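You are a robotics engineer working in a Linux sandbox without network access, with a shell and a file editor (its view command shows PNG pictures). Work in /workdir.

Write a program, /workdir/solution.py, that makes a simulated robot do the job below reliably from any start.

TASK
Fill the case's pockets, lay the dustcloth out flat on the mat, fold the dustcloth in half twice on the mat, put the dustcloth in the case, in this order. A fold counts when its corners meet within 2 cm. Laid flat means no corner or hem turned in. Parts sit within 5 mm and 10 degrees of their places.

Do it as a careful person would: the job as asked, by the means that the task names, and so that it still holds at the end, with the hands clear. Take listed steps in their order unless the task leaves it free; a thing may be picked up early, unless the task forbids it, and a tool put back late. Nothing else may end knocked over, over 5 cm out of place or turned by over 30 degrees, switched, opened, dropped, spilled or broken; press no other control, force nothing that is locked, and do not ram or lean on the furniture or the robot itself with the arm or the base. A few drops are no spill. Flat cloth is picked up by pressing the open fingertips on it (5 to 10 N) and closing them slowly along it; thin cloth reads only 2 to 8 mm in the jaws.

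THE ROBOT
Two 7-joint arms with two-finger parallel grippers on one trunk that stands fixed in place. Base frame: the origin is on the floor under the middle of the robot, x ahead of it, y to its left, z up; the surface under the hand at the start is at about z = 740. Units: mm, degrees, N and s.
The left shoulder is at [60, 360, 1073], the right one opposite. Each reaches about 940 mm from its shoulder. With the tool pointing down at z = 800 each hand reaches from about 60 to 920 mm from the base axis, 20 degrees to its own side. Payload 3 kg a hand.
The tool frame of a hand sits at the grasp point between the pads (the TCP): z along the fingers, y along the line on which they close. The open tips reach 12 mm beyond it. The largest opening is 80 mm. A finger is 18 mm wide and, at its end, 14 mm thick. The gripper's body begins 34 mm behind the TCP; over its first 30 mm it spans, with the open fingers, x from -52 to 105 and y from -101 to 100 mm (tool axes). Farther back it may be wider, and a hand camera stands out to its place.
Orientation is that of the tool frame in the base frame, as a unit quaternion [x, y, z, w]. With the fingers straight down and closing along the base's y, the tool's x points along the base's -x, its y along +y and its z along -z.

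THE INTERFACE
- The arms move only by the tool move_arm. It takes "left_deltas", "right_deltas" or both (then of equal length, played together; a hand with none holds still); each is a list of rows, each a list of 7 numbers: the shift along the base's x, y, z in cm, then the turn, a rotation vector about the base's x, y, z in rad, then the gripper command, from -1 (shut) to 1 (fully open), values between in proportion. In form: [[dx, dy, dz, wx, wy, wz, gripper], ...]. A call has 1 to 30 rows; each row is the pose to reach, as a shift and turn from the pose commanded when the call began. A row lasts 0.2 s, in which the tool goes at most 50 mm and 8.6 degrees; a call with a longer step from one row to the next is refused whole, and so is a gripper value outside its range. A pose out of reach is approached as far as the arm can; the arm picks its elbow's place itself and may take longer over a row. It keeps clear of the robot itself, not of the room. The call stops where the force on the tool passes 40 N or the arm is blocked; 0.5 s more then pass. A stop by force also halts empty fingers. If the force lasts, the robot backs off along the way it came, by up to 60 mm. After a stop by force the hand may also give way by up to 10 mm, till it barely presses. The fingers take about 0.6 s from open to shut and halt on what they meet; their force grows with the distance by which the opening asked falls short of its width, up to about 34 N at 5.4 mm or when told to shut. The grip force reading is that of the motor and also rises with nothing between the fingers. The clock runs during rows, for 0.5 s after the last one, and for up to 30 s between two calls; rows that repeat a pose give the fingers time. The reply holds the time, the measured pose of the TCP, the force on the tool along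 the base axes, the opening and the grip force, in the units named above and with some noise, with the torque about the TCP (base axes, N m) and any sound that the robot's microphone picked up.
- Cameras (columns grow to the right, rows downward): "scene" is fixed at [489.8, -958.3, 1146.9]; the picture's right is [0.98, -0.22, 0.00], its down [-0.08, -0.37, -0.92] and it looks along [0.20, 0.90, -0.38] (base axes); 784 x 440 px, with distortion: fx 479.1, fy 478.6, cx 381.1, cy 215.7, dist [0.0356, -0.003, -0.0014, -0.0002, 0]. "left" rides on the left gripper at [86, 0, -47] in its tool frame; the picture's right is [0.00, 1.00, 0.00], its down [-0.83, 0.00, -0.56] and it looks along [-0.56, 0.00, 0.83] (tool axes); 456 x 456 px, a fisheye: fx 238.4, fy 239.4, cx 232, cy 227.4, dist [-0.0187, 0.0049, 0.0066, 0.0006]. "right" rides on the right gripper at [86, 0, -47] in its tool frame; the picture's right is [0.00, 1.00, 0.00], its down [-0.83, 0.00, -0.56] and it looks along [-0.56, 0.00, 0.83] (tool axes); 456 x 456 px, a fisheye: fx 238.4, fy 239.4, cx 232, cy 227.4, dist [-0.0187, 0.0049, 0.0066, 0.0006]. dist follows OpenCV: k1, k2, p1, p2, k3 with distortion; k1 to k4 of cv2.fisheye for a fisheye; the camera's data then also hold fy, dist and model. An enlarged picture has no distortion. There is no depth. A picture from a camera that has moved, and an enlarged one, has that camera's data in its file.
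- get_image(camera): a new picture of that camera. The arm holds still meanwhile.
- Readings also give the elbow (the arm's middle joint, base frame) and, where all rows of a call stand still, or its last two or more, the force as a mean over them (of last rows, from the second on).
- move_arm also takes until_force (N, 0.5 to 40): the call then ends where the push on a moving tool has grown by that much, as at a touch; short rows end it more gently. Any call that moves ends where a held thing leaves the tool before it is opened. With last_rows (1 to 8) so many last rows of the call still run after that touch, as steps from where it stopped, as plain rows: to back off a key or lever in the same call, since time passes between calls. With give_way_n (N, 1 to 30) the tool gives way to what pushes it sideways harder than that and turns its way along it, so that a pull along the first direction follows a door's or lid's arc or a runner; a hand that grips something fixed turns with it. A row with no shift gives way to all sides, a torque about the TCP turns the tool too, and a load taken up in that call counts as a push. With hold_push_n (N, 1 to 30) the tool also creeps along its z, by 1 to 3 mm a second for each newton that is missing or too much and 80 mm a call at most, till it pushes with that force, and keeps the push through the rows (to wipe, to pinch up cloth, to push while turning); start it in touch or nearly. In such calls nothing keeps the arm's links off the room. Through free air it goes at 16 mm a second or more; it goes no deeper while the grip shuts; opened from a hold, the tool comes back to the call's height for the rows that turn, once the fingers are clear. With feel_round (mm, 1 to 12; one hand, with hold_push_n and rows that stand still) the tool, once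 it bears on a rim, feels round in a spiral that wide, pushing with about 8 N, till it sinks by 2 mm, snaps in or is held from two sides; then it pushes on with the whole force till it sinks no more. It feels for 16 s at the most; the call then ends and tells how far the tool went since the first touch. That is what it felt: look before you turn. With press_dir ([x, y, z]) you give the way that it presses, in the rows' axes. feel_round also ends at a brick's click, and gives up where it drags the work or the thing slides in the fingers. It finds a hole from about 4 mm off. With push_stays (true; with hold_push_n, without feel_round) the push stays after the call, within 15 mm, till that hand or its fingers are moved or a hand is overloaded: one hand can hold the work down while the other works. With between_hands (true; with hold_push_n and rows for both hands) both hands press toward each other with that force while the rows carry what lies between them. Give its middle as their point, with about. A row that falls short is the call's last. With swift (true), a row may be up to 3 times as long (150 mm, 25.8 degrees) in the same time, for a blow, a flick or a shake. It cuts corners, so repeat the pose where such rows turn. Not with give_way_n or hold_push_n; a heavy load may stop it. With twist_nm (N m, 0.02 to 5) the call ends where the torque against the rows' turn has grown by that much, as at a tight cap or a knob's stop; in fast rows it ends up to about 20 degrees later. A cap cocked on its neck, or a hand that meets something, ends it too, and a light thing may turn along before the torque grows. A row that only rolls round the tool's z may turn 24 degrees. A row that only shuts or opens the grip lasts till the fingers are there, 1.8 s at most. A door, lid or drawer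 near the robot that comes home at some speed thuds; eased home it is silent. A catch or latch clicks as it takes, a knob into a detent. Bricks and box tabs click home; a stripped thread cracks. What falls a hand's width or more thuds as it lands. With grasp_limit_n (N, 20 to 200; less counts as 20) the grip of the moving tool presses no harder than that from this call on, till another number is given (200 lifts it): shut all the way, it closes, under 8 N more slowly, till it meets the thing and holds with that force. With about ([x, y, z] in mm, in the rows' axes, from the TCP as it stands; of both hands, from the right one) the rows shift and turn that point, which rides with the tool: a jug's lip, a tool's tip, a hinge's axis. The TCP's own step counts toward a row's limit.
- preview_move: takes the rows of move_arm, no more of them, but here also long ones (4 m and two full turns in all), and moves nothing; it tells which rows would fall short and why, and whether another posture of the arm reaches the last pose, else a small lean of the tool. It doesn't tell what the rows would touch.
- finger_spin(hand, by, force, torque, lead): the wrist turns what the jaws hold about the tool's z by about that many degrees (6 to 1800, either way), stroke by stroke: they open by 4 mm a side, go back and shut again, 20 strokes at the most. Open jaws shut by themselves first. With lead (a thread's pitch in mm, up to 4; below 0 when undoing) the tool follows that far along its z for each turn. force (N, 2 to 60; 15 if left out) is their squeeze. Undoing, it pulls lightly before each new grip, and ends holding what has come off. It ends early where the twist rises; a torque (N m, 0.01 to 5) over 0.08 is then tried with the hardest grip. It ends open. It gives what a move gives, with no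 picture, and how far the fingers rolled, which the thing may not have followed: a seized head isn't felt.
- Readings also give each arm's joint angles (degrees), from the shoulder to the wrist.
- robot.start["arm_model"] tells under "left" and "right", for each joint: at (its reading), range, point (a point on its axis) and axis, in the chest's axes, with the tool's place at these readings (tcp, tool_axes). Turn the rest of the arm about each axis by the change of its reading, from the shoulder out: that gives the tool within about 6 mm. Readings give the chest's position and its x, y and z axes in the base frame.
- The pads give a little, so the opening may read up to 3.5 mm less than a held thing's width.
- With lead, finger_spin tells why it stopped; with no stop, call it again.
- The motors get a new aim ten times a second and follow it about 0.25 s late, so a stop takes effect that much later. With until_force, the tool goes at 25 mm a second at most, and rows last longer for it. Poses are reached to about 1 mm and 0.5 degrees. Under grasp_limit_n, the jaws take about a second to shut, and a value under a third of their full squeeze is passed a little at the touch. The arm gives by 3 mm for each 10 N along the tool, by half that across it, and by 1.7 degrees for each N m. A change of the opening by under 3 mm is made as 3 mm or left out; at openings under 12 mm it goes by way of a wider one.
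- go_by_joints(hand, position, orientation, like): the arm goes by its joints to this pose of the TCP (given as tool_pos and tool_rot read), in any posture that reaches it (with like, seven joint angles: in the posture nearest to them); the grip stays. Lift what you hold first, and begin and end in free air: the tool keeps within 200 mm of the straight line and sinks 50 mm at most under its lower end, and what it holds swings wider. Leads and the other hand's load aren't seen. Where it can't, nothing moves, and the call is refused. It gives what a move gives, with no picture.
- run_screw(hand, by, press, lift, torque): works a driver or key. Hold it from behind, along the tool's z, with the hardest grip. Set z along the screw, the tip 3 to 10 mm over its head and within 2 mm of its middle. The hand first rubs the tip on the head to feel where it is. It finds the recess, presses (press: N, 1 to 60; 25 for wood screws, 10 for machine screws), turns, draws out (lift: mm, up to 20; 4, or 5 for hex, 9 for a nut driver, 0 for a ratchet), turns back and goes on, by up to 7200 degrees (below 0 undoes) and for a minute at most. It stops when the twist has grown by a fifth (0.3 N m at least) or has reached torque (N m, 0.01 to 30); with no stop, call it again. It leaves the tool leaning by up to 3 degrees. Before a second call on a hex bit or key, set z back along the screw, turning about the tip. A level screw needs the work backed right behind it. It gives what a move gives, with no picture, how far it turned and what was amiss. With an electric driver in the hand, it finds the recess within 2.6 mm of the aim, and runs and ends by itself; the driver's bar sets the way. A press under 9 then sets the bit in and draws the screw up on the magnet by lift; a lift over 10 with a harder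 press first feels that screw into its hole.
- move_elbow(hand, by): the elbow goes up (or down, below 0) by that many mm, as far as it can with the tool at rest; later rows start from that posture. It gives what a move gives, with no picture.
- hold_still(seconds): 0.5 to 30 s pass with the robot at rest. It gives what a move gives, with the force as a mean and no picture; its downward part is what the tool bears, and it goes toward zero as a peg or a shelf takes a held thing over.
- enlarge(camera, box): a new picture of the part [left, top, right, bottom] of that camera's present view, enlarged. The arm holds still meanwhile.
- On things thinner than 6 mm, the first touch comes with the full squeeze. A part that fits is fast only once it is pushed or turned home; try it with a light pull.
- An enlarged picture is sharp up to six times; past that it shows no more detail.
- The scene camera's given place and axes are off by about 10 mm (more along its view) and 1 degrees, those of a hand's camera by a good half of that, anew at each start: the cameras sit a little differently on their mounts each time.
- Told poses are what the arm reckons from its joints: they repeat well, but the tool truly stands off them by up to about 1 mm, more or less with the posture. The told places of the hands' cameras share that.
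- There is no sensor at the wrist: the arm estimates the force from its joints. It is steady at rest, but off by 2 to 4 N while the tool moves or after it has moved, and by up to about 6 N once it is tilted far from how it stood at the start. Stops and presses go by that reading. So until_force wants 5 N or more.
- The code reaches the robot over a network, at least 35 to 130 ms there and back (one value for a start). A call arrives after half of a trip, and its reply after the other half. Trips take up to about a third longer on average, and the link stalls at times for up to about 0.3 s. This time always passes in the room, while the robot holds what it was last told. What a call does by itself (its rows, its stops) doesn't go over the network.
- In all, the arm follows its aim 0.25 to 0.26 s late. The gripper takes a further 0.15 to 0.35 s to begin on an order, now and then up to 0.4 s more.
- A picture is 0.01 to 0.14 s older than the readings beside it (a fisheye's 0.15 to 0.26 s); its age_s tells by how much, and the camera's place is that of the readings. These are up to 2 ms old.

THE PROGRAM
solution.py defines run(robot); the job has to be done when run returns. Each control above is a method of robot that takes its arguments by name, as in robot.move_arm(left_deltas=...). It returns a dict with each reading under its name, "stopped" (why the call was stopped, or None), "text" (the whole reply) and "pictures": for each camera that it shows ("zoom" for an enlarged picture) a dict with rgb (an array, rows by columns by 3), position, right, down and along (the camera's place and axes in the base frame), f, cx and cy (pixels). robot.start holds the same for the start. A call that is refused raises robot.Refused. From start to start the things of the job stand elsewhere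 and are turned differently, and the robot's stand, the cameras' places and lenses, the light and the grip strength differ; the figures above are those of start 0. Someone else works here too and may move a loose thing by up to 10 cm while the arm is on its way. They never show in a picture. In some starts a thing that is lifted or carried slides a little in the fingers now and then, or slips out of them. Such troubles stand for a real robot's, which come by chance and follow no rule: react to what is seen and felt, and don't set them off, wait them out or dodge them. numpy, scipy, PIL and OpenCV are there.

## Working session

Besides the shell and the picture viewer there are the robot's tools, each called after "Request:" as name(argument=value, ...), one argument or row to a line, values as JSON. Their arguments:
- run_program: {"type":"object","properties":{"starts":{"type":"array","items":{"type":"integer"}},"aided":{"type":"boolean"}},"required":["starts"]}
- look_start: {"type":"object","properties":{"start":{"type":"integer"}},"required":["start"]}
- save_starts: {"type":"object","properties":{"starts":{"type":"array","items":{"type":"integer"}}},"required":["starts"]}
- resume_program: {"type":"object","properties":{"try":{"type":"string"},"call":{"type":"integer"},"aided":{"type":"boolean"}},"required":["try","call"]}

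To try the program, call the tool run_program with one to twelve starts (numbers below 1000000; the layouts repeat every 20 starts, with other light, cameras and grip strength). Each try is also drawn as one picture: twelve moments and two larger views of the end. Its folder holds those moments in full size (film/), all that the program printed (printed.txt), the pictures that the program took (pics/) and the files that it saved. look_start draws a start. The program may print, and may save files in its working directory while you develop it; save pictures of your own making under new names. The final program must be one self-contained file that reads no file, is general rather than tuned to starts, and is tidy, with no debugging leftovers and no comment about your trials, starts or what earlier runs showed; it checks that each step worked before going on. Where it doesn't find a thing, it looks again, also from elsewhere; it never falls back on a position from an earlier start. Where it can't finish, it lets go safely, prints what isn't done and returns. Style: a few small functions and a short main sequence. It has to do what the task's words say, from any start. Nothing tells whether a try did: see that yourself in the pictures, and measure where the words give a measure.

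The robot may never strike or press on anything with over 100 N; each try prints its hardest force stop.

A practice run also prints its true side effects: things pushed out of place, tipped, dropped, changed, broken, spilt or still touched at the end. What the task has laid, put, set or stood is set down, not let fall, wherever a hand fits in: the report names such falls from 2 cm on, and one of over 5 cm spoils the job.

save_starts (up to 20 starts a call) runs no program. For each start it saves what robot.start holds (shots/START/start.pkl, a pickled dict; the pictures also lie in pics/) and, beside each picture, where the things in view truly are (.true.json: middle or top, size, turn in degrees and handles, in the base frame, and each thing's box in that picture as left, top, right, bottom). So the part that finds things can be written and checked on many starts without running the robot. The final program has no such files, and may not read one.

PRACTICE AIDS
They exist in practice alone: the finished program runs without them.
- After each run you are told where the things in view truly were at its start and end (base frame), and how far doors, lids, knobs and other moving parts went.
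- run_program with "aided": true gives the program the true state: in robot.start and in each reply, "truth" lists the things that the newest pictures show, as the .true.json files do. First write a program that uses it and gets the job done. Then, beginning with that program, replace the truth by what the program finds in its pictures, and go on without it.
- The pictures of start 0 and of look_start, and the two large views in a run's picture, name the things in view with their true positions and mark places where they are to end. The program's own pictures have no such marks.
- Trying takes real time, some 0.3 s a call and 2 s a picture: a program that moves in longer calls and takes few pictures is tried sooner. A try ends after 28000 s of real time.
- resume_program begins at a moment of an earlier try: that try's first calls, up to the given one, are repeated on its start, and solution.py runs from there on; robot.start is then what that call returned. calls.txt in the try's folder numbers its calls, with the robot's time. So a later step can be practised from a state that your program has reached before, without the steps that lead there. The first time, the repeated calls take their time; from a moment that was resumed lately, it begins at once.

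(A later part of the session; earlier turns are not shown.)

View /tmp/a1.png

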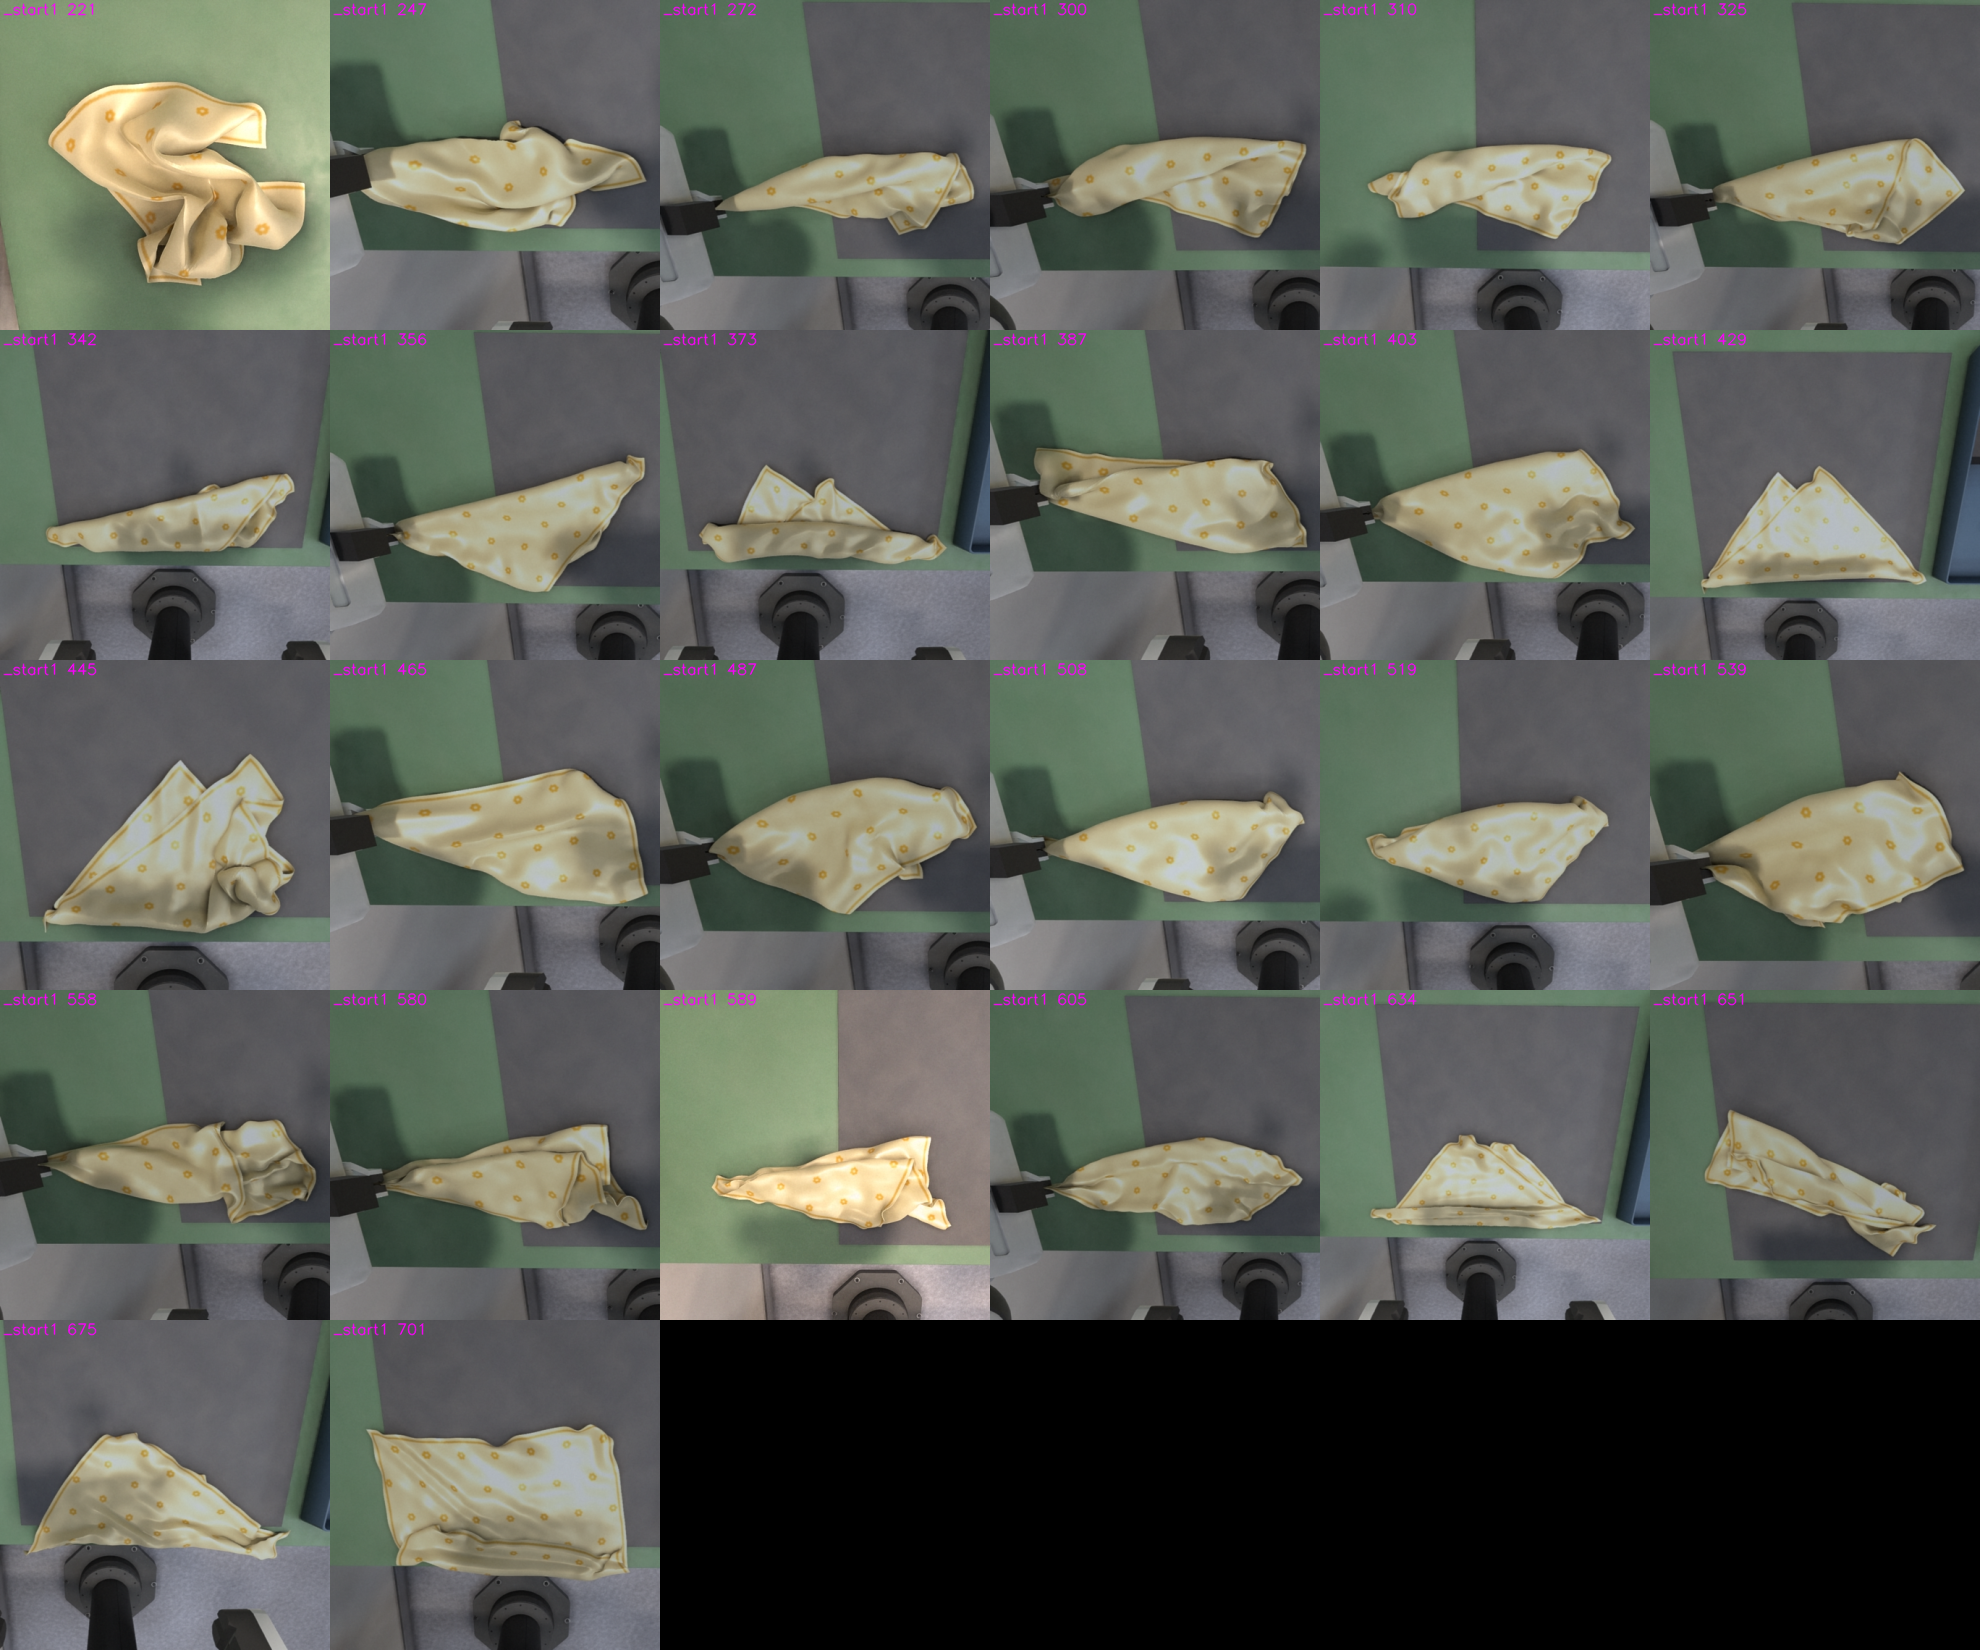

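View /tmp/a.png

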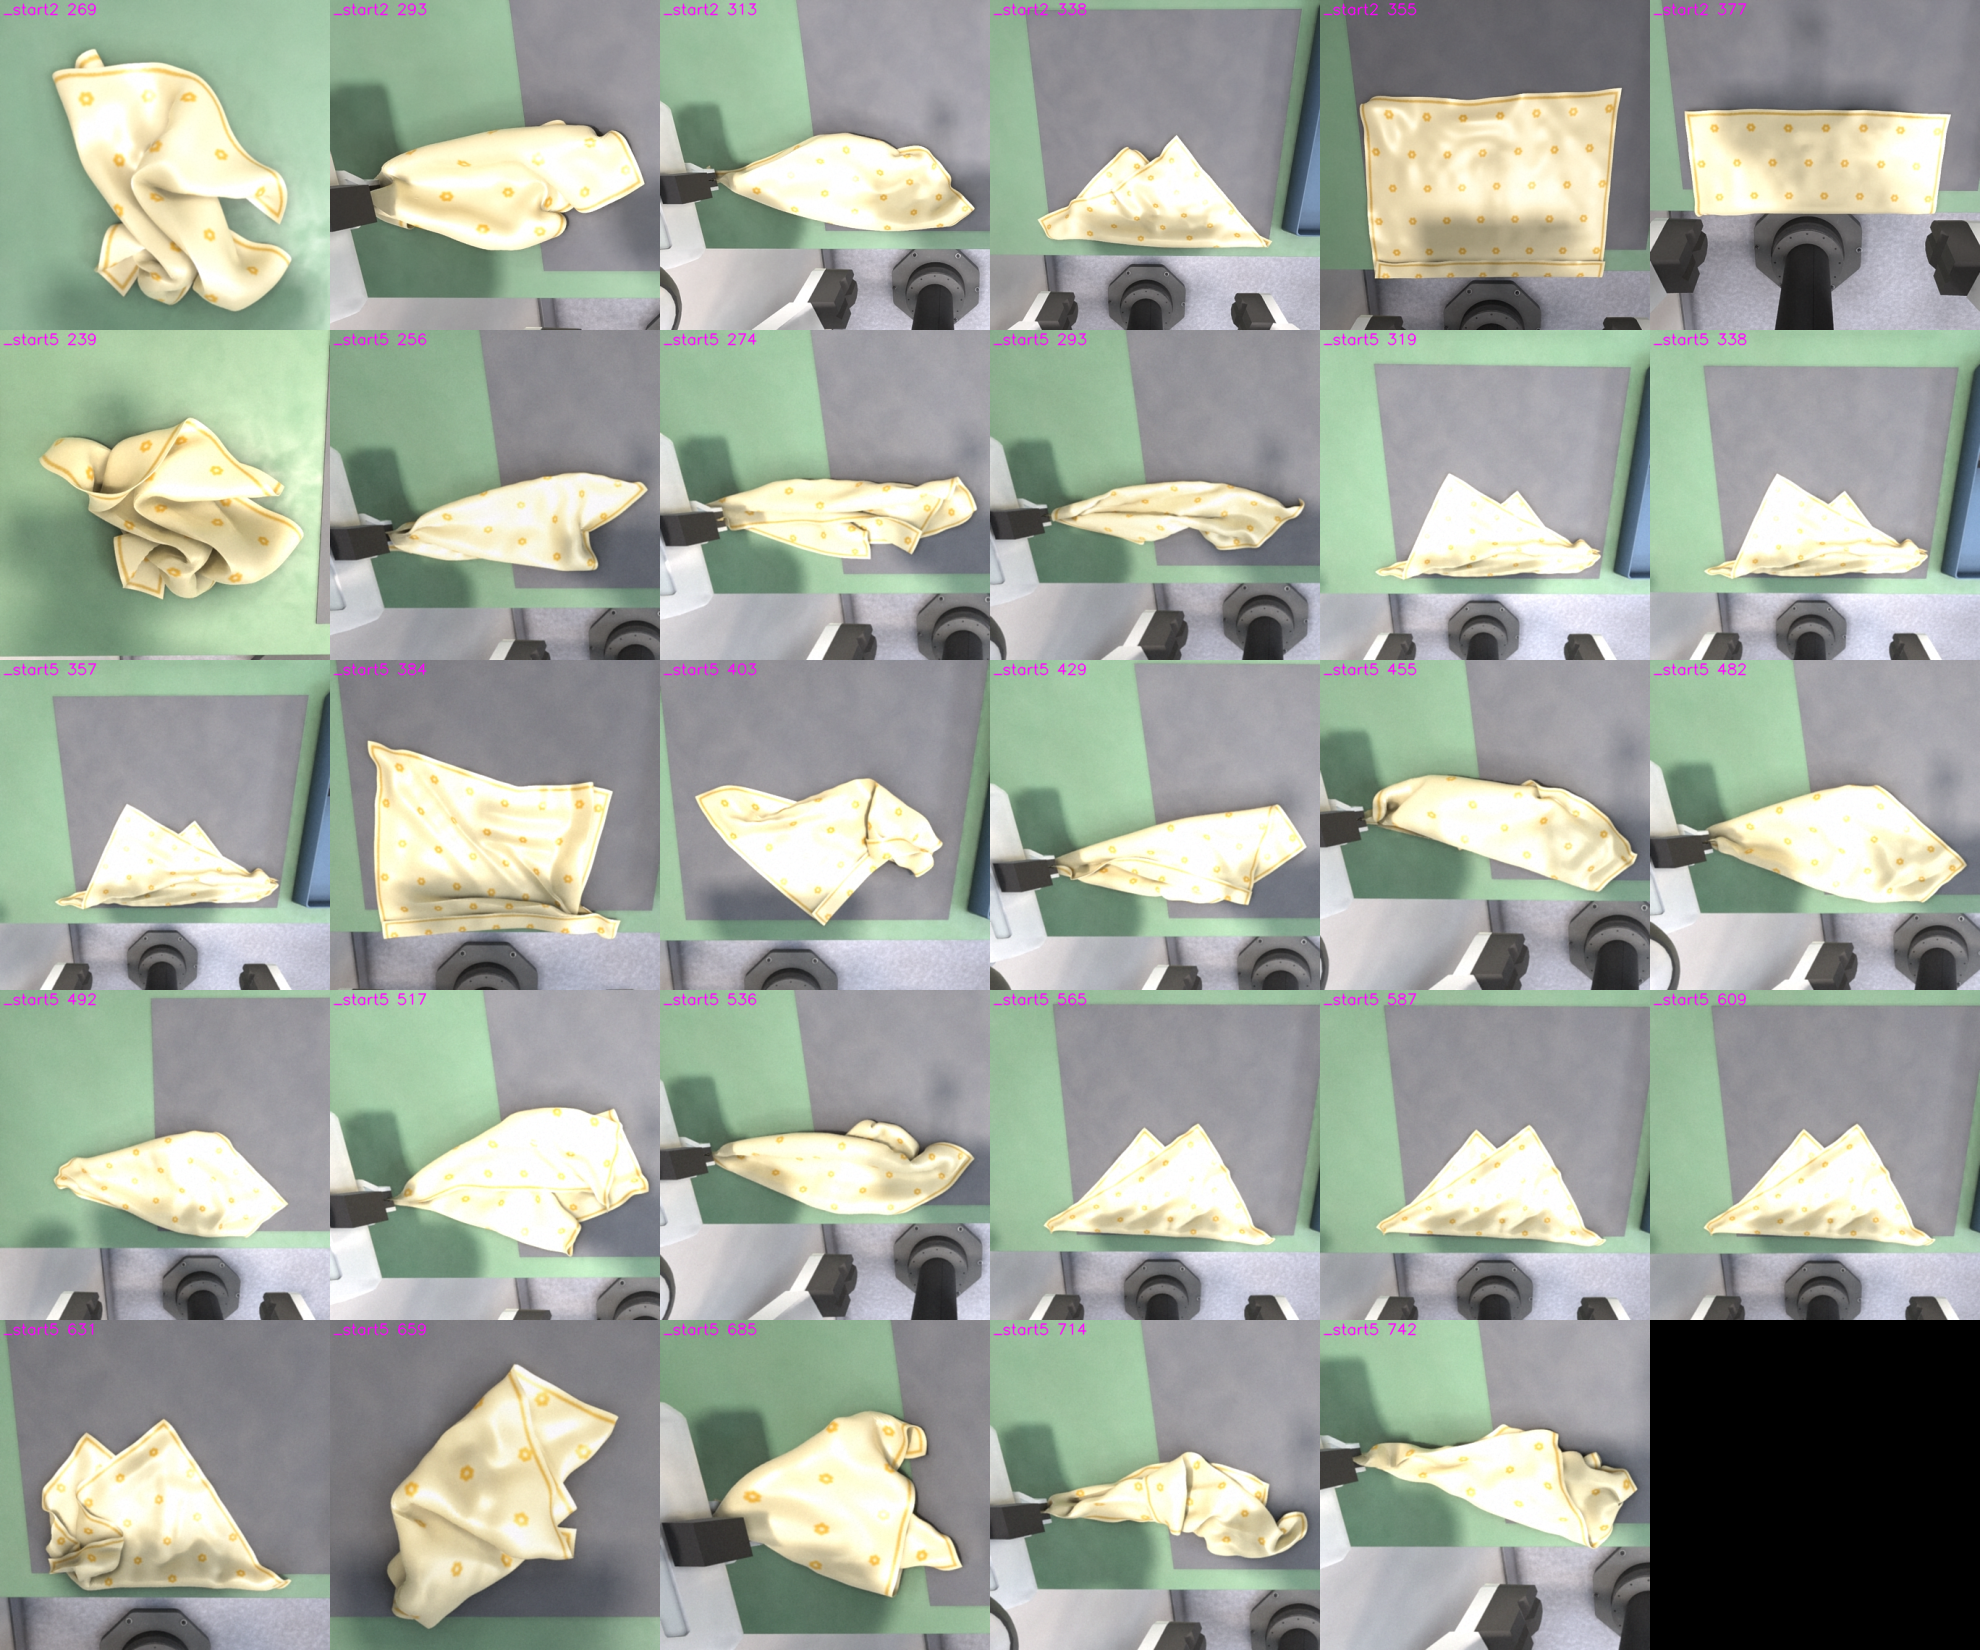

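```bash
cd /workdir && ls runs/110_start5 | head -20; grep -h "passed its limit" runs/110_start*/log.txt | grep stop\] | cut -c1-260; grep -c . runs/110_start5/calls.txt; sed -n 320,335p runs/110_start5/calls.txt | cut -c1-250; tail -5 runs/110_start5/printed.txt | cut -c1-400
```

```text
calls.txt
cpa_42.pkl
cpb_232.pkl
film
film.png
log.txt
pics
printed.txt
shots.pkl
solution.py
   [stop] 382 stopped in row 8 (right hand): the force on the tool passed its limit  [0.1, 1.1, 0.3] [-1.2, -1.2, 1.3] [730.2, 24.9, 755.7] [337.9, 207.0, 1151.0] [30.2, 61.6, -5.3, 69.3, 6.0, 49.4, -103.6] [581.8, -220.6, 754.2] [299.9, -321.9, 1292.0] [6.5, 
   [stop] 472 stopped in row 2 (left hand): the force on the tool passed its limit a [-0.7, -0.3, 0.5] [-2.2, 0.0, 3.0] [572.9, 180.0, 752.4] [285.0, 265.0, 1289.8] [24.4, 33.8, -4.3, 125.8, 6.9, 20.5, -74.7] [697.8, -73.3, 755.5] [355.0, -288.0, 1195.0] [8.8,
   [stop] 715 stopped in row 6 (right hand): the force on the tool passed its limit  [-0.1, 1.3, 1.6] [-0.1, -1.3, 0.7] [726.4, 3.7, 755.9] [339.1, 205.0, 1144.1] [29.6, 62.9, -2.2, 66.7, 2.7, 50.3, -68.6] [591.8, -246.9, 754.1] [300.2, -319.1, 1291.0] [8.8, 3
   [stop] 439 stopped in row 8 (right hand): the force on the tool passed its limit  [-0.3, 0.7, 2.2] [1.1, -0.7, 2.4] [705.6, -19.1, 755.9] [327.1, 190.1, 1152.1] [33.8, 61.4, -4.8, 69.8, 5.7, 49.0, -147.7] [583.6, -243.7, 754.5] [293.9, -305.9, 1294.2] [13.2
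   [stop] 645 stopped in row 1 (right hand): the force on the tool passed its limit  [-0.8, 1.5, 1.2] [-0.9, -1.6, 0.7] [702.4, 14.0, 755.3] [325.0, 196.9, 1172.0] [33.3, 57.8, -6.6, 76.8, 7.5, 46.1, -94.4] [578.0, -222.5, 754.3] [294.1, -306.9, 1293.9] [12.1,
   [stop] 330 stopped in row 6 (left hand): the force on the tool passed its limit a [-1.7, -0.2, -0.5] [0.7, 0.3, -1.0] [583.9, 169.6, 752.4] [285.0, 251.0, 1283.1] [28.1, 35.4, -7.0, 122.8, 11.0, 22.4, -69.8] [489.8, -310.0, 1020.2] [50.0, -346.1, 1398.9] [-
   [stop] 349 stopped in row 5 (left hand): the force on the tool passed its limit a [0.1, 0.3, -0.5] [0.3, -0.9, 0.1] [583.5, 171.6, 752.3] [285.9, 254.9, 1284.0] [27.1, 35.2, -6.3, 123.1, 9.9, 22.2, -69.8] [489.6, -309.6, 1020.2] [51.0, -349.1, 1398.9] [-1.0
   [stop] 394 stopped in row 9 (right hand): the force on the tool passed its limit  [0.9, 0.8, 1.6] [1.0, 0.9, -0.4] [558.7, 128.0, 755.6] [268.0, 229.1, 1288.2] [35.1, 34.2, -8.6, 124.9, 12.5, 21.1, -64.8] [550.5, -187.1, 753.9] [286.0, -296.1, 1300.1] [14.4
   [stop] 575 stopped in row 3 (left hand): the force on the tool passed its limit a [0.4, 0.9, -0.1] [-0.4, 0.2, -1.2] [590.6, 186.8, 752.6] [282.0, 240.1, 1281.0] [32.5, 36.2, -12.6, 122.1, 18.5, 23.6, -74.4] [729.5, -76.3, 754.9] [357.0, -269.1, 1173.0] [13
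   [stop] 597 stopped in row 2 (left hand): the force on the tool passed its limit a [0.7, -0.8, -1.5] [0.2, -0.6, 0.4] [590.7, 186.7, 752.3] [281.0, 237.8, 1280.0] [33.3, 36.3, -13.3, 122.2, 19.4, 23.4, -74.9] [730.3, -74.5, 754.8] [359.1, -271.1, 1170.0] [13
   [stop] 619 stopped in row 6 (left hand): the force on the tool passed its limit a [-0.5, -0.2, -0.8] [-0.1, -0.9, 2.0] [591.9, 187.8, 752.1] [281.0, 236.0, 1278.9] [33.9, 36.5, -13.9, 121.9, 20.6, 23.8, -76.3] [731.0, -73.8, 754.5] [361.2, -275.8, 1167.8] [
   [stop] 642 stopped in row 15 (left hand): the force on the tool passed its limit  [-0.3, -0.5, 1.3] [-0.2, -0.2, -0.3] [560.7, -157.5, 754.2] [255.0, 121.0, 1180.9] [53.2, 56.1, -9.0, 80.8, 10.4, 43.6, -50.3] [489.8, -309.1, 1020.2] [50.2, -338.8, 1398.9] [
751
320 533.1 s move_elbow
321 534.0 s move_elbow
322 534.9 s move_elbow
323 537.8 s move_arm
324 538.7 s move_elbow
325 539.5 s move_elbow
326 540.4 s move_elbow
327 542.8 s move_arm
328 544.5 s move_arm
329 546.5 s move_arm
330 548.3 s move_arm
331 550.7 s move_arm
332 552.1 s move_arm
333 558.7 s move_arm
334 561.8 s move_arm
335 565.0 s move_arm
Not done: the dustcloth is not folded and in the case (the dustcloth could not be laid flat).
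```

```bash
cd /workdir && for s in 0 1 2 5; do echo "=== $s"; sed -n '1,/CHECKPOINT cpb/p' runs/110_start$s/log.txt | grep -v "elbow" | cut -c1-150 | grep -v "^\[[0-9]* t[0-9.]*\] \(find\)" | head -60; done | head -150
```

```text
=== 0
[37 t33.0] mounts [ 1.8  3.7  3.9 -1.5  3.  -4.5] [  2.4   3.5 -11.6  -2.6   1.    6.6]
[41 t44.0] table [745. -50. 742.] 529.0 524.5
[42 t45.5] CHECKPOINT cpa 42
[53 t61.3] plan thread lock bottle True right [662.7 -58.4 788.   10.   20.   -0.   80. ] [ 885.5 -395.5  818.   -15.    20.    -0.    80. ]
[59 t69.4] take thread lock bottle [663.4 -59.  742. ] [665.0, -59.0, 782.0] [663.4 -59.  788.    5.   20.   -0.   80. ]
[63 t75.7] gripped 24.6 26.0 [ 0.2  0.2 -0.1] [0.4 0.9 1.6]
   [stop] 64 stopped in row 6 (right hand): the held thing left the tool; the comma [-0.7, 1.4, 0.2] [1.3, -1.5, 1.1]
[64 t77.2] mishap stopped in row 6 (right hand): the held thing left the tool; the commanded pose is now the measured one
[71 t85.2] plan thread lock bottle True right [675.4 -84.2 788.   10.   20.   -0.   48. ] [ 885.5 -395.5  818.   -15.    20.    -0.    48. ]
[77 t93.7] take thread lock bottle [675.4 -85.2 742. ] [677.0, -85.0, 782.0] [675.4 -85.2 788.    5.   20.    0.   48. ]
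[84 t104.2] gripped 24.6 26.0 [0.3 0.2 0.5] [0.7 0.1 1.3]
[87 t108.8] pocket thread lock bottle 3 0.0 [ 893.1 -398.2  786. ] 4.8 expected [ 885.5 -395.5  786. ]
[93 t114.7] pocket thread lock bottle 3 0.0 [ 893.3 -398.3  786. ] -3.1 expected [ 893.1 -398.2  786. ]
[100 t122.5] insert thread lock bottle depth 13.3 aimed 14.0 [-0.1 -0.5  0.7] [-1.8 -1.4  1. ] [ 893.5 -398.5  818.5  -14.9   20.1    0.3    0. ]
[107 t130.4] seated? thread lock bottle [-0.7 -1.1  0. ] ([894.0, -399.0, 812.0], 0)
[113 t137.7] plan grease pot True right [ 823.9 -180.7  775.    20.    20.    -0.    38. ] [ 887.3 -325.3  805.   -30.    20.    -0.    38. ]
[119 t145.0] take grease pot [ 823.3 -180.   742. ] [825.0, -180.0, 763.0] [ 823.3 -180.   775.    30.    20.    -0.    38. ]
[126 t155.3] gripped 44.0 45.8 [ 0.3 -0.2  0.3] [-1.4 -0.2  1.3]
[132 t162.4] pocket grease pot 3 0.1 [ 886.8 -325.7  772. ] -5.0 expected [ 887.3 -325.3  786. ]
[139 t170.2] insert grease pot depth 13.7 aimed 14.0 [-0.6 -0.   0.3] [-2.4  1.2  1. ] [ 886.9 -325.8  805.3  -30.3   19.9   -0.3    0. ]
[146 t177.9] seated? grease pot [-0.9 -0.9  0. ] ([888.0, -327.0, 793.0], 0)
[149 t182.6] plan bit box True right [863.7 -99.4 767.    4.5  20.   -0.   57.8] [ 811.8 -482.2  797.   -90.    20.    -0.    57.8]
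[152 t186.4] take bit box [862.8 -99.3 742. ] [864.0, -99.0, 756.0] [862.8 -99.3 767.    3.8  20.    0.   57.8]
[156 t193.1] gripped 33.6 34.0 [-0.1  0.1  0.7] [ 0.  -2.   0.6]
[159 t198.7] pocket bit box 3 0.2 [ 812.3 -481.3  786. ] 0.2 expected [ 811.8 -482.2  786. ]
[164 t205.1] insert bit box depth 9.8 aimed 9.8 [-0.3  0.3  0. ] [-1.5 -0.2 -0.5] [ 812.3 -481.3  801.9  -90.2   19.9   -0.     0. ]
[168 t212.7] seated? bit box [-0.7 -0.   0. ] ([812.0, -481.0, 786.0], 0)
[172 t218.3] plan wax stick True right [ 728.1 -179.7  792.     5.    20.    -0.    46. ] [ 812.1 -403.8  822.   -29.8   20.    -0.    46. ]
[178 t224.6] take wax stick [ 727.6 -178.5  742. ] [729.0, -178.0, 773.0] [ 727.6 -178.5  792.    -0.    20.    -0.    46. ]
[182 t231.9] gripped 19.9 20.9 [-0.1 -0.3 -0.5] [-2.2 -1.9  1.2]
[185 t235.3] pocket wax stick 3 0.2 [ 812.1 -404.   786. ] 5.0 expected [ 812.1 -403.8  786. ]
[189 t240.6] insert wax stick depth 13.8 aimed 14.0 [-0.5 -0.4  0.2] [-1.4 -0.8  2.3] [ 812.  -403.9  821.5  -30.    20.    -0.3    0. ]
[193 t246.1] seated? wax stick [-0.9 -1.   0. ] ([813.0, -405.0, 803.0], 0)
[196 t250.7] plan tape roll True right [704.3  16.7 765.   19.4  20.   -0.   32.9] [ 811.9 -331.5  795.   -29.8   20.    -0.    32.9]
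[202 t258.4] take tape roll [704.1  15.5 742. ] [706.0, 16.0, 754.0] [704.1  15.5 765.   10.1  20.   -0.   32.9]
[209 t269.7] gripped 52.6 54.0 [ 0.2 -0.3 -0.6] [-0.8 -0.3  1.4]
[212 t274.1] pocket tape roll 3 0.0 [ 812.1 -332.1  786. ] 3.1 expected [ 811.9 -331.5  786. ]
[216 t279.3] insert tape roll depth 6.8 aimed 6.4 [-0.2  0.4 -0.4] [-1.  -0.5  1.2] [ 812.3 -332.1  802.   -29.8   20.    -0.2    0. ]
[220 t284.6] seated? tape roll [-0.1 -0.6  0. ] ([814.0, -333.0, 784.0], 0)
[223 t289.1] plan short screwdriver True right [ 639.2 -159.4  762.   -67.6   50.    -0.    66. ] [ 887.4 -484.7  827.  -129.8  -40.     0.    66. ]
[229 t296.5] pocket short screwdriver 3 0.0 [ 890.  -480.3  786. ] 0.1 expected [ 891.1 -480.3  786. ]
[235 t303.5] take short screwdriver [ 668.3 -229.1  756.3] [653.0, -189.0, 756.0] [ 638.5 -159.2  762.   -66.9   50.    -0.    66. ]
[242 t313.9] gripped 31.9 33.0 [0.4 0.5 0.9] [-2.2  0.3  1. ]
[249 t325.0] insert short screwdriver depth 35.0 aimed 35.0 [-0.3  1.  -0. ] [ 0.  -0.7  1.3] [ 885.7 -485.3  827.3 -129.7  -39.8    0.3    0. ]
[256 t336.5] seated? short screwdriver [-0.9 -0.6  0. ] ([891.0, -481.0, 794.0], 0)
[257 t337.6] CHECKPOINT cpb 257
=== 1
[37 t37.5] mounts [-0.1 -1.9  6.8  1.   3.3 -3. ] [-1.1 -8.8  4.6 -9.4  0.7 -3. ]
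[41 t48.4] table [745. -50. 742.] 531.5 523.0
[42 t50.2] CHECKPOINT cpa 42
[53 t67.1] plan thread lock bottle True right [725.3  -9.9 788.    9.1  20.   -0.   80. ] [ 890.7 -400.5  818.   -16.    20.    -0.    80. ]
[59 t75.7] take thread lock bottle [726.2 -10.3 742. ] [725.0, -9.0, 782.0] [726.2 -10.3 788.    7.   20.   -0.   80. ]
[63 t82.3] gripped 24.5 26.0 [-0.   0.   0.3] [ 0.1 -0.3 -1.1]
[66 t87.1] pocket thread lock bottle 3 0.0 [ 895.9 -398.9  786. ] -2.6 expected [ 890.7 -400.5  786. ]
[70 t92.6] insert thread lock bottle depth 14.0 aimed 14.0 [0.  0.6 0. ] [-0.5 -0.1  1.3] [ 895.9 -399.1  818.3  -15.8   19.9    0.4    0. ]
[77 t100.7] seated? thread lock bottle [-0.4 -0.5  0. ] ([894.0, -399.0, 812.0], 0)
[80 t105.3] plan grease pot True right [ 801.7 -146.3  775.    -5.    20.    -0.    38. ] [ 891.2 -325.9  805.   -31.    20.    -0.    38. ]
[86 t113.7] take grease pot [ 801.4 -146.   742. ] [800.0, -145.0, 763.0] [ 801.4 -146.   775.    -5.    20.    -0.    38. ]
[90 t121.4] gripped 44.1 46.0 [-0.  -0.8  0.7] [-1.4  0.6 -1.1]
[93 t124.7] pocket grease pot 3 0.2 [ 889.6 -326.1  772. ] -5.0 expected [ 891.2 -325.9  786. ]
[97 t130.3] insert grease pot depth 14.1 aimed 14.0 [ 0.2 -0.  -0.1] [0.8 0.3 0.7] [ 889.7 -326.1  805.7  -31.    20.     0.3    0. ]
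[101 t136.0] seated? grease pot [-0.  -0.5  0. ] ([888.0, -326.0, 793.0], 0)
[104 t140.6] plan bit box True right [845.2 -46.9 767.   15.9  30.   -0.   58. ] [ 811.9 -481.2  797.    -1.    30.    -0.    58. ]
[110 t147.6] take bit box [844.8 -47.6 742. ] [843.0, -47.0, 756.0] [844.8 -47.6 767.   16.   30.   -0.   58. ]
[115 t155.6] gripped 69.6 70.0 [ 0.  -0.5  0.4] [-0.8  0.7  1.2]
[118 t160.5] pocket bit box 3 0.2 [ 815.4 -482.8  786. ] -0.1 expected [ 811.9 -481.2  786. ]
[125 t168.4] insert bit box depth 7.9 aimed 8.7 [-0.8  0.1  0.8] [ 0.2  0.9 -1. ] [ 815.2 -482.9  802.7   -0.2   30.4    0.3    0. ]
[130 t174.9] seated? bit box [-1.3 -0.5  0. ] ([813.0, -483.0, 786.0], 0)
[133 t180.3] plan wax stick True right [ 707.5 -186.2  792.     5.    20.    -0.    80. ] [ 815.5 -405.3  822.   -30.1   20.     0.    80. ]
[136 t184.2] take wax stick [ 708.5 -184.3  742. ] [707.0, -184.0, 773.0] [ 708.5 -184.3  792.     5.    20.    -0.    80. ]
[140 t190.2] gripped 19.9 21.0 [ 0.4  0.  -0.5] [-1.5 -0.2 -1.2]
[143 t193.8] pocket wax stick 3 0.2 [ 815.  -404.8  786. ] -5.0 expected [ 815.5 -405.3  786. ]
[150 t202.8] insert wax stick depth 13.9 aimed 14.0 [-0.2 -0.5  0.1] [-1.8  0.8 -0.6] [ 815.4 -405.   821.5  -29.8   20.3   -0.1    0. ]
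[157 t210.9] seated? wax stick [ 0.6 -0.5  0. ] ([814.0, -404.0, 803.0], 0)
[160 t215.8] plan tape roll True right [705.1  89.7 765.   20.   20.   -0.   33. ] [ 815.2 -332.3  795.   -30.1   20.     0.    33. ]
[163 t220.2] take tape roll [705.2  89.2 742. ] [704.0, 90.0, 754.0] [705.2  89.2 765.   24.9  20.   -0.   33. ]
[167 t227.9] gripped 51.8 53.8 [ 0.2 -0.2  0.4] [-0.7 -0.1  2.7]
[170 t232.4] pocket tape roll 3 0.0 [ 815.1 -332.7  786. ] -1.4 expected [ 815.2 -332.3  786. ]
[177 t240.4] insert tape roll depth 7.3 aimed 7.2 [-1.2 -0.3 -0.1] [0.8 0.6 1.2] [ 815.1 -332.9  802.2  -30.5   19.9    0.4    0. ]
[184 t248.7] seated? tape roll [-0.4 -1.3  0. ] ([814.0, -333.0, 784.0], 0)
[187 t253.5] plan short screwdriver True right [646.8 -77.7 762.  -27.1  50.   -0.   65.8] [ 889.2 -485.5  827.  -135.1  -40.    -0.    65.8]
[190 t258.9] pocket short screwdriver 3 0.0 [ 893.1 -480.9  786. ] -0.0 expected [ 893.2 -481.4  786. ]
[193 t264.3] take short screwdriver [ 712.2 -116.3  756.3] [674.0, -93.0, 756.0] [646.9 -77.5 762.  -30.7  50.    0.   65.8]
[199 t276.4] gripped 31.8 33.0 [-0.2  0.7  0.5] [-1.6  0.8 -1. ]
[203 t286.1] insert short screwdriver depth 35.6 aimed 35.0 [-0.3 -0.2 -0.5] [-0.8  1.7  0.4] [ 888.7 -485.4  827.5 -134.9  -40.1   -0.4    0. ]
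[210 t297.8] seated? short screwdriver [ 0.9 -0.9  0. ] ([892.0, -481.0, 794.0], 0)
[211 t299.0] CHECKPOINT cpb 211
=== 2
[37 t37.8] mounts [-4.6 -3.5  5.4  1.1 -3.5  7.7] [ 0.8  6.7 -5.5  1.9 -6.2 -3.4]
[41 t49.5] table [745. -50. 742.] 530.5 524.0
[42 t51.1] CHECKPOINT cpa 42
[53 t68.5] plan thread lock bottle True right [ 815.5 -139.1  788.    -0.    20.    -0.    80. ] [ 885.5 -390.5  818.   -15.    20.    -0.    80. ]
[59 t77.3] take thread lock bottle [ 814.6 -139.1  742. ] [814.0, -138.0, 782.0] [ 814.6 -139.1  788.    -1.3   20.    -0.    80. ]
[63 t83.7] gripped 24.8 25.9 [ 0.2 -0.6  0.1] [ 0.2  1.9 -0.8]
[66 t87.5] pocket thread lock bottle 3 0.0 [ 894.4 -399.2  786. ] -3.1 expected [ 885.5 -390.5  786. ]
[69 t90.9] pocket thread lock bottle 3 0.0 [ 894.6 -399.3  786. ] -2.9 expected [ 894.4 -399.2  786. ]
[73 t96.2] insert thread lock bottle depth 13.6 aimed 14.0 [-0.  -0.4  0.4] [-1.  -0.1 -0.3] [ 894.8 -399.3  818.1  -14.9   20.    -0.1    0. ]
[80 t103.9] seated? thread lock bottle [-0.1 -0.2  0. ] ([895.0, -398.0, 812.0], 0)
[83 t108.5] plan grease pot True right [568.8  -9.2 775.   25.   20.   -0.   37.9] [ 888.6 -326.3  805.   -30.    20.    -0.    37.9]
[89 t118.2] take grease pot [569.7 -10.7 742. ] [569.0, -9.0, 763.0] [569.7 -10.7 775.   20.   20.   -0.   37.9]
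[96 t128.0] gripped 44.4 45.8 [-0.1  0.1 -0.2] [-0.2  0.7 -0.7]
[99 t132.6] pocket grease pot 3 0.1 [ 888.3 -326.7  772. ] -5.0 expected [ 888.6 -326.3  786. ]
[103 t138.0] insert grease pot depth 14.1 aimed 14.0 [-0.3 -0.1 -0.1] [-1.   0.7 -0.7] [ 888.3 -326.6  804.8  -29.9   19.9    0.1    0. ]
[107 t143.3] seated? grease pot [-0.4 -0.1  0. ] ([888.0, -326.0, 793.0], 0)
[110 t148.0] plan bit box True right [802.2  19.  767.   43.7  20.   -0.   57.8] [ 813.3 -483.2  797.   -90.    20.    -0.    57.8]
[116 t155.6] take bit box [802.7  17.5 742. ] [802.0, 19.0, 756.0] [802.7  17.5 767.   44.3  20.    0.   57.8]
[121 t163.8] gripped 33.8 34.0 [-0.6 -0.4 -0.2] [-0.9  0.8 -1.8]
[124 t170.7] pocket bit box 3 0.2 [ 813.6 -481.9  786. ] 0.2 expected [ 813.3 -483.2  786. ]
[131 t179.2] insert bit box depth -0.4 aimed 8.6 [ 0.4 -0.3  9. ] [-0.6  2.4 -2.7] [ 813.7 -481.2  802.2  -90.    20.2   -0.5    0. ]
[133 t197.3] felt [ 6.   0.7 -1.6] 10.2
[140 t208.3] seated? bit box [4.7 0.8 0. ] ([820.0, -480.0, 786.0], 0)
[164 t234.9] seated? bit box [4.9 1.  0. ] ([820.0, -480.0, 786.0], 0)
[164 t234.9] plan tape roll True right [686.6  84.5 765.   30.1  20.   -0.   46. ] [ 813.1 -331.9  795.   -14.8   20.    -0.    46. ]
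[167 t241.3] take tape roll [687.3  83.1 742. ] [686.0, 84.0, 754.0] [687.3  83.1 765.   30.   20.   -0.   46. ]
[174 t251.3] gripped 53.1 54.0 [-0.1 -0.5 -0.4] [ 0.   1.4 -1.1]
[178 t257.1] pocket tape roll 3 0.0 [ 820.6 -330.2  786. ] 3.9 expected [ 813.1 -331.9  786. ]
[185 t264.9] insert tape roll depth 6.5 aimed 6.4 [-0.1 -0.2 -0.1] [-0.3  0.9 -1.7] [ 820.2 -330.1  802.2  -14.7   20.3    0.4    0. ]
[192 t273.1] seated? bit box [-2.3 -0.9  0. ] ([820.0, -480.0, 786.0], 0)
[195 t276.5] seated? tape roll [-0.8 -0.5  0. ] ([820.0, -330.0, 784.0], 0)
[201 t283.6] plan wax stick True right [643.4 -11.  792.   20.   20.   -0.   66. ] [ 820.8 -402.7  822.   -29.8   20.    -0.    66. ]
[207 t289.9] take wax stick [644.6 -12.8 742. ] [644.0, -12.0, 773.0] [644.6 -12.8 792.   10.   20.   -0.   66. ]
[211 t295.4] gripped 20.0 20.9 [-0.4  0.6 -0.4] [ 0.9 -0.1 -1.5]
[217 t302.4] pocket wax stick 3 0.2 [ 819.5 -401.9  786. ] 5.0 expected [ 820.8 -402.7  786. ]
[224 t310.5] insert wax stick depth 14.1 aimed 14.0 [-0.1  0.4 -0.1] [-1.5  1.1  0.6] [ 819.3 -401.7  821.6  -30.3   19.6   -0.     0. ]
[228 t315.7] seated? wax stick [-0.4 -0.2  0. ] ([819.0, -401.0, 803.0], 0)
[231 t320.3] plan short screwdriver True right [ 620.6 -122.9  762.   -48.3   50.     0.    32.9] [ 894.2 -481.7  827.  -134.8  -40.     0.    32.9]
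[234 t325.6] pocket short screwdriver 3 0.0 [ 896.2 -479.3  786. ] 0.2 expected [ 898.3 -477.7  786. ]
[237 t330.1] take short screwdriver [ 669.7 -180.7  756.3] [641.0, -147.0, 756.0] [ 620.2 -123.   762.   -49.4   50.    -0.    32.9]
[244 t341.7] gripped 32.2 33.0 [0.6 0.7 0.6] [ 0.5  0.3 -1.4]
[251 t354.1] insert short screwdriver depth 35.3 aimed 35.0 [-0.3  0.3 -0.3] [ 0.5  1.6 -0.8] [ 891.8 -483.8  827.2 -134.7  -39.9   -0.3    0. ]
[258 t365.6] seated? short screwdriver [-0.9 -0.2  0. ] ([896.0, -479.0, 794.0], 0)
[259 t366.8] CHECKPOINT cpb 259
=== 5
[37 t35.7] mounts [ 3.4 -3.6 -5.1 -2.5  1.2  5. ] [ 0.8  2.3 -2.4 -3.   0.2  0.3]
[41 t47.6] table [745. -50. 742.] 532.0 524.5
[42 t49.2] CHECKPOINT cpa 42
[53 t65.8] plan thread lock bottle True right [816.  -60.2 788.   10.   20.   -0.   80. ] [ 885.7 -398.   818.   -16.    20.    -0.    80. ]
[59 t74.8] take thread lock bottle [815.7 -60.4 742. ] [814.0, -59.0, 782.0] [815.7 -60.4 788.   10.   20.   -0.   80. ]
[66 t83.8] gripped 24.6 25.9 [-0.  -0.3 -0.5] [-0.9  0.8 -1.6]
[72 t90.8] pocket thread lock bottle 3 0.1 [ 895.3 -399.7  786. ] -5.0 expected [ 885.7 -398.   786. ]
[75 t94.2] pocket thread lock bottle 3 0.1 [ 895.4 -399.6  786. ] -5.0 expected [ 895.3 -399.7  786. ]
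[79 t99.7] insert thread lock bottle depth 13.2 aimed 14.0 [-0.3 -0.5  0.8] [-1.5  1.6 -0.4] [ 895.3 -399.6  817.5  -15.8   19.5   -0.     0. ]
[83 t105.2] seated? thread lock bottle [-1.1  0.4  0. ] ([894.0, -398.0, 812.0], 0)
[86 t109.8] plan grease pot True right [ 826.3 -182.4  775.     5.    20.    -0.    37.9] [ 890.7 -326.5  805.   -31.    20.    -0.    37.9]
[92 t118.5] take grease pot [ 825.7 -182.2  742. ] [825.0, -181.0, 763.0] [ 825.7 -182.2  775.    -5.    20.    -0.    37.9]
[99 t128.4] gripped 43.9 46.0 [-0.   0.2  0.4] [-1.6  0.9 -0.5]
[102 t131.8] pocket grease pot 3 0.2 [ 889.  -327.2  772. ] -5.0 expected [ 890.7 -326.5  786. ]
[106 t137.1] insert grease pot depth 13.7 aimed 14.0 [-0.7  0.4  0.3] [-1.1 -0.8 -0.2] [ 889.  -327.2  805.4  -31.    19.9    0.1    0. ]
[110 t142.3] seated? grease pot [-0.9  0.4  0. ] ([887.0, -326.0, 793.0], 0)
```

```bash
cd /workdir && grep -h "elbow" runs/110_start2/log.txt | cut -c1-130 | head -70; grep -h "\[elbow\]" runs/110_start*/log.txt | awk '{print $4}' | sort -n | tail -3; grep -h "leant" runs/110*/log.txt | head -5 | cut -c1-200
```

```text
   [elbow] 26 [298.0, 423.0, 1288.1] [-24.8, 35.8, 31.5, 92.8, -23.9, 52.9, -155.2]
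   [elbow] 27 [298.3, 422.2, 1287.8] [-24.8, 35.8, 31.4, 92.8, -24.0, 52.8, -155.0]
[43 t52.0] elbow left [ -20.6   -4.6   28.   133.8   -1.    30.3 -171.4]
[44 t52.9] elbow left [ -20.6   -4.6   28.   133.8   -1.    30.3 -171.4]
[45 t53.7] elbow left [ -20.6   -4.6   28.   133.8   -1.    30.3 -171.4]
[48 t62.8] elbow right [  13.5    8.6   16.7  117.1  -20.    38.5 -136.2]
[49 t63.7] elbow right [  13.5    8.6   16.7  117.1  -20.    38.5 -136.2]
[50 t64.5] elbow right [  13.5    8.6   16.7  117.1  -20.    38.5 -136.2]
[54 t72.2] elbow right [  14.9   25.5   15.4   93.7  -17.7   53.6 -132.1]
[55 t73.0] elbow right [  14.9   25.5   15.4   93.7  -17.7   53.6 -132.1]
[56 t73.9] elbow right [  14.9   25.5   15.4   93.7  -17.7   53.6 -132.1]
[75 t99.0] elbow right [  -8.6   60.1   10.3   61.9  -19.6   39.9 -157.3]
[76 t99.9] elbow right [  -8.6   60.2   10.3   61.9  -19.6   39.9 -157.3]
[77 t100.7] elbow right [  -8.6   60.2   10.3   61.9  -19.6   39.9 -157.3]
[84 t112.1] elbow right [  12.3   25.5   18.3   94.4  -18.8   52.6 -131.5]
[85 t112.9] elbow right [  12.3   25.5   18.3   94.4  -18.8   52.6 -131.5]
[86 t113.8] elbow right [  12.3   25.5   18.3   94.4  -18.8   52.6 -131.5]
[90 t119.5] elbow right [  19.3   19.7   11.2  135.5  -44.5    7.5 -132.5]
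[91 t120.3] elbow right [  19.3   19.7   11.2  135.5  -44.5    7.5 -132.5]
[92 t121.2] elbow right [  19.3   19.7   11.2  135.5  -44.5    7.5 -132.5]
[111 t149.4] elbow right [  11.6   25.6   19.1   94.3  -19.5   53.1 -130.9]
[112 t150.3] elbow right [  11.6   25.6   19.1   94.3  -19.5   53.1 -130.9]
[113 t151.2] elbow right [  11.6   25.6   19.1   94.3  -19.5   53.1 -130.9]
[117 t157.1] elbow right [  17.3   50.1    9.5   85.9   -0.3   25.9 -201.4]
[125 t172.0] elbow right [ 15.1  54.5 -23.   71.6  -1.8  56.4 -87.6]
[126 t173.1] elbow right [  8.7  52.8 -13.5  71.5 -11.2  57.  -83.3]
[127 t173.9] elbow right [  8.7  52.8 -13.5  71.5 -11.1  57.  -83.3]
[135 t201.0] elbow right [  3.   57.3 -12.6  66.1 -11.8  57.4 -85.9]
[136 t201.8] elbow right [  3.   57.3 -12.6  66.1 -11.8  57.4 -85.9]
[137 t202.7] elbow right [  3.   57.3 -12.6  66.1 -11.8  57.4 -85.9]
[141 t209.3] elbow right [ -24.    35.2   13.7  108.6  -26.9   13.4 -159.6]
[142 t210.2] elbow right [ -24.    35.2   13.7  108.6  -26.9   13.4 -159.6]
[143 t211.1] elbow right [ -24.    35.2   13.7  108.6  -26.9   13.4 -159.6]
[147 t216.8] elbow right [   8.3   26.6   23.3   93.5  -21.9   54.4 -129.7]
[148 t217.6] elbow right [   8.3   26.6   23.3   93.5  -21.9   54.4 -129.7]
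[149 t218.5] elbow right [   8.3   26.6   23.3   93.5  -21.9   54.4 -129.7]
[153 t222.6] elbow right [  19.6   29.6   25.4   89.   -25.4   58.3 -116.5]
[154 t223.5] elbow right [  19.6   29.6   25.4   89.   -25.4   58.3 -116.5]
[155 t224.3] elbow right [  19.6   29.6   25.4   89.   -25.4   58.3 -116.5]
[159 t230.0] elbow right [ -15.7   23.3   18.3   92.6  -11.6   54.1 -163.5]
[160 t230.8] elbow right [ -15.7   23.3   18.3   92.6  -11.6   54.1 -163.5]
[161 t231.7] elbow right [ -15.7   23.3   18.3   92.6  -11.6   54.1 -163.5]
[168 t242.6] elbow right [  21.5   40.7   13.6  104.4  -31.    17.9 -151.4]
[169 t243.5] elbow right [  21.5   40.7   13.6  104.4  -31.    17.9 -151.4]
[170 t244.3] elbow right [  21.5   40.7   13.6  104.4  -31.    17.9 -151.4]
[175 t252.5] elbow right [  33.7   56.8    1.5   84.5   -7.6   18.6 -168.8]
[179 t258.1] elbow right [  18.7   35.4  -15.   108.7    2.6   18.4 -159.9]
[180 t259.0] elbow right [  18.7   35.4  -15.   108.7    2.6   18.4 -159.9]
[181 t259.8] elbow right [  18.7   35.4  -15.   108.7    2.6   18.4 -159.9]
[187 t268.0] elbow right [  12.9   46.5  -11.8   90.8    4.2   23.6 -162.6]
[188 t268.9] elbow right [  12.9   46.5  -11.8   90.8    4.2   23.6 -162.6]
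[189 t269.7] elbow right [  12.9   46.5  -11.8   90.8    4.2   23.6 -162.6]
[196 t277.5] elbow right [  16.3   34.7  -13.2  109.7    2.    12.2 -164.9]
[197 t278.3] elbow right [  16.3   34.7  -13.2  109.7    2.    12.2 -164.9]
[198 t279.2] elbow right [  16.3   34.7  -13.2  109.7    2.    12.2 -164.9]
[202 t284.9] elbow right [  38.2   25.3  -12.2   94.    -2.6   52.1 -141.2]
[203 t285.8] elbow right [  38.2   25.3  -12.2   94.    -2.6   52.1 -141.2]
[204 t286.6] elbow right [  38.2   25.3  -12.2   94.    -2.6   52.1 -141.2]
[212 t296.2] elbow right [  41.5   42.2  -10.8  109.    -4.6   11.4 -150.7]
[213 t297.1] elbow right [  41.5   42.2  -10.8  109.    -4.6   11.4 -150.7]
[214 t297.9] elbow right [  41.5   42.2  -10.8  109.    -4.6   11.4 -150.7]
[218 t303.6] elbow right [  12.1   37.   -13.2  104.4   -6.8   22.8 -141.1]
[219 t304.4] elbow right [  12.1   37.   -13.2  104.4   -6.8   22.8 -141. ]
[220 t305.3] elbow right [  12.1   37.   -13.2  104.4   -6.8   22.8 -141. ]
[238 t333.0] elbow right [ 55.4  38.8 -24.1 113.6 -58.8  42.  -45.9]
[239 t334.1] elbow right [ 44.1  36.8 -11.7 112.7 -66.2  47.6 -42.9]
[240 t334.9] elbow right [ 44.1  36.8 -11.7 112.8 -66.1  47.5 -42.9]
[245 t342.6] elbow right [ 43.7  43.9 -11.8 108.7 -66.7  46.5 -39.1]
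[246 t343.4] elbow right [ 43.7  43.9 -11.8 108.7 -66.7  46.5 -39.1]
[247 t344.3] elbow right [ 43.7  43.9 -11.8 108.7 -66.7  46.5 -39.1]
424.0,
424.0,
424.8,
```

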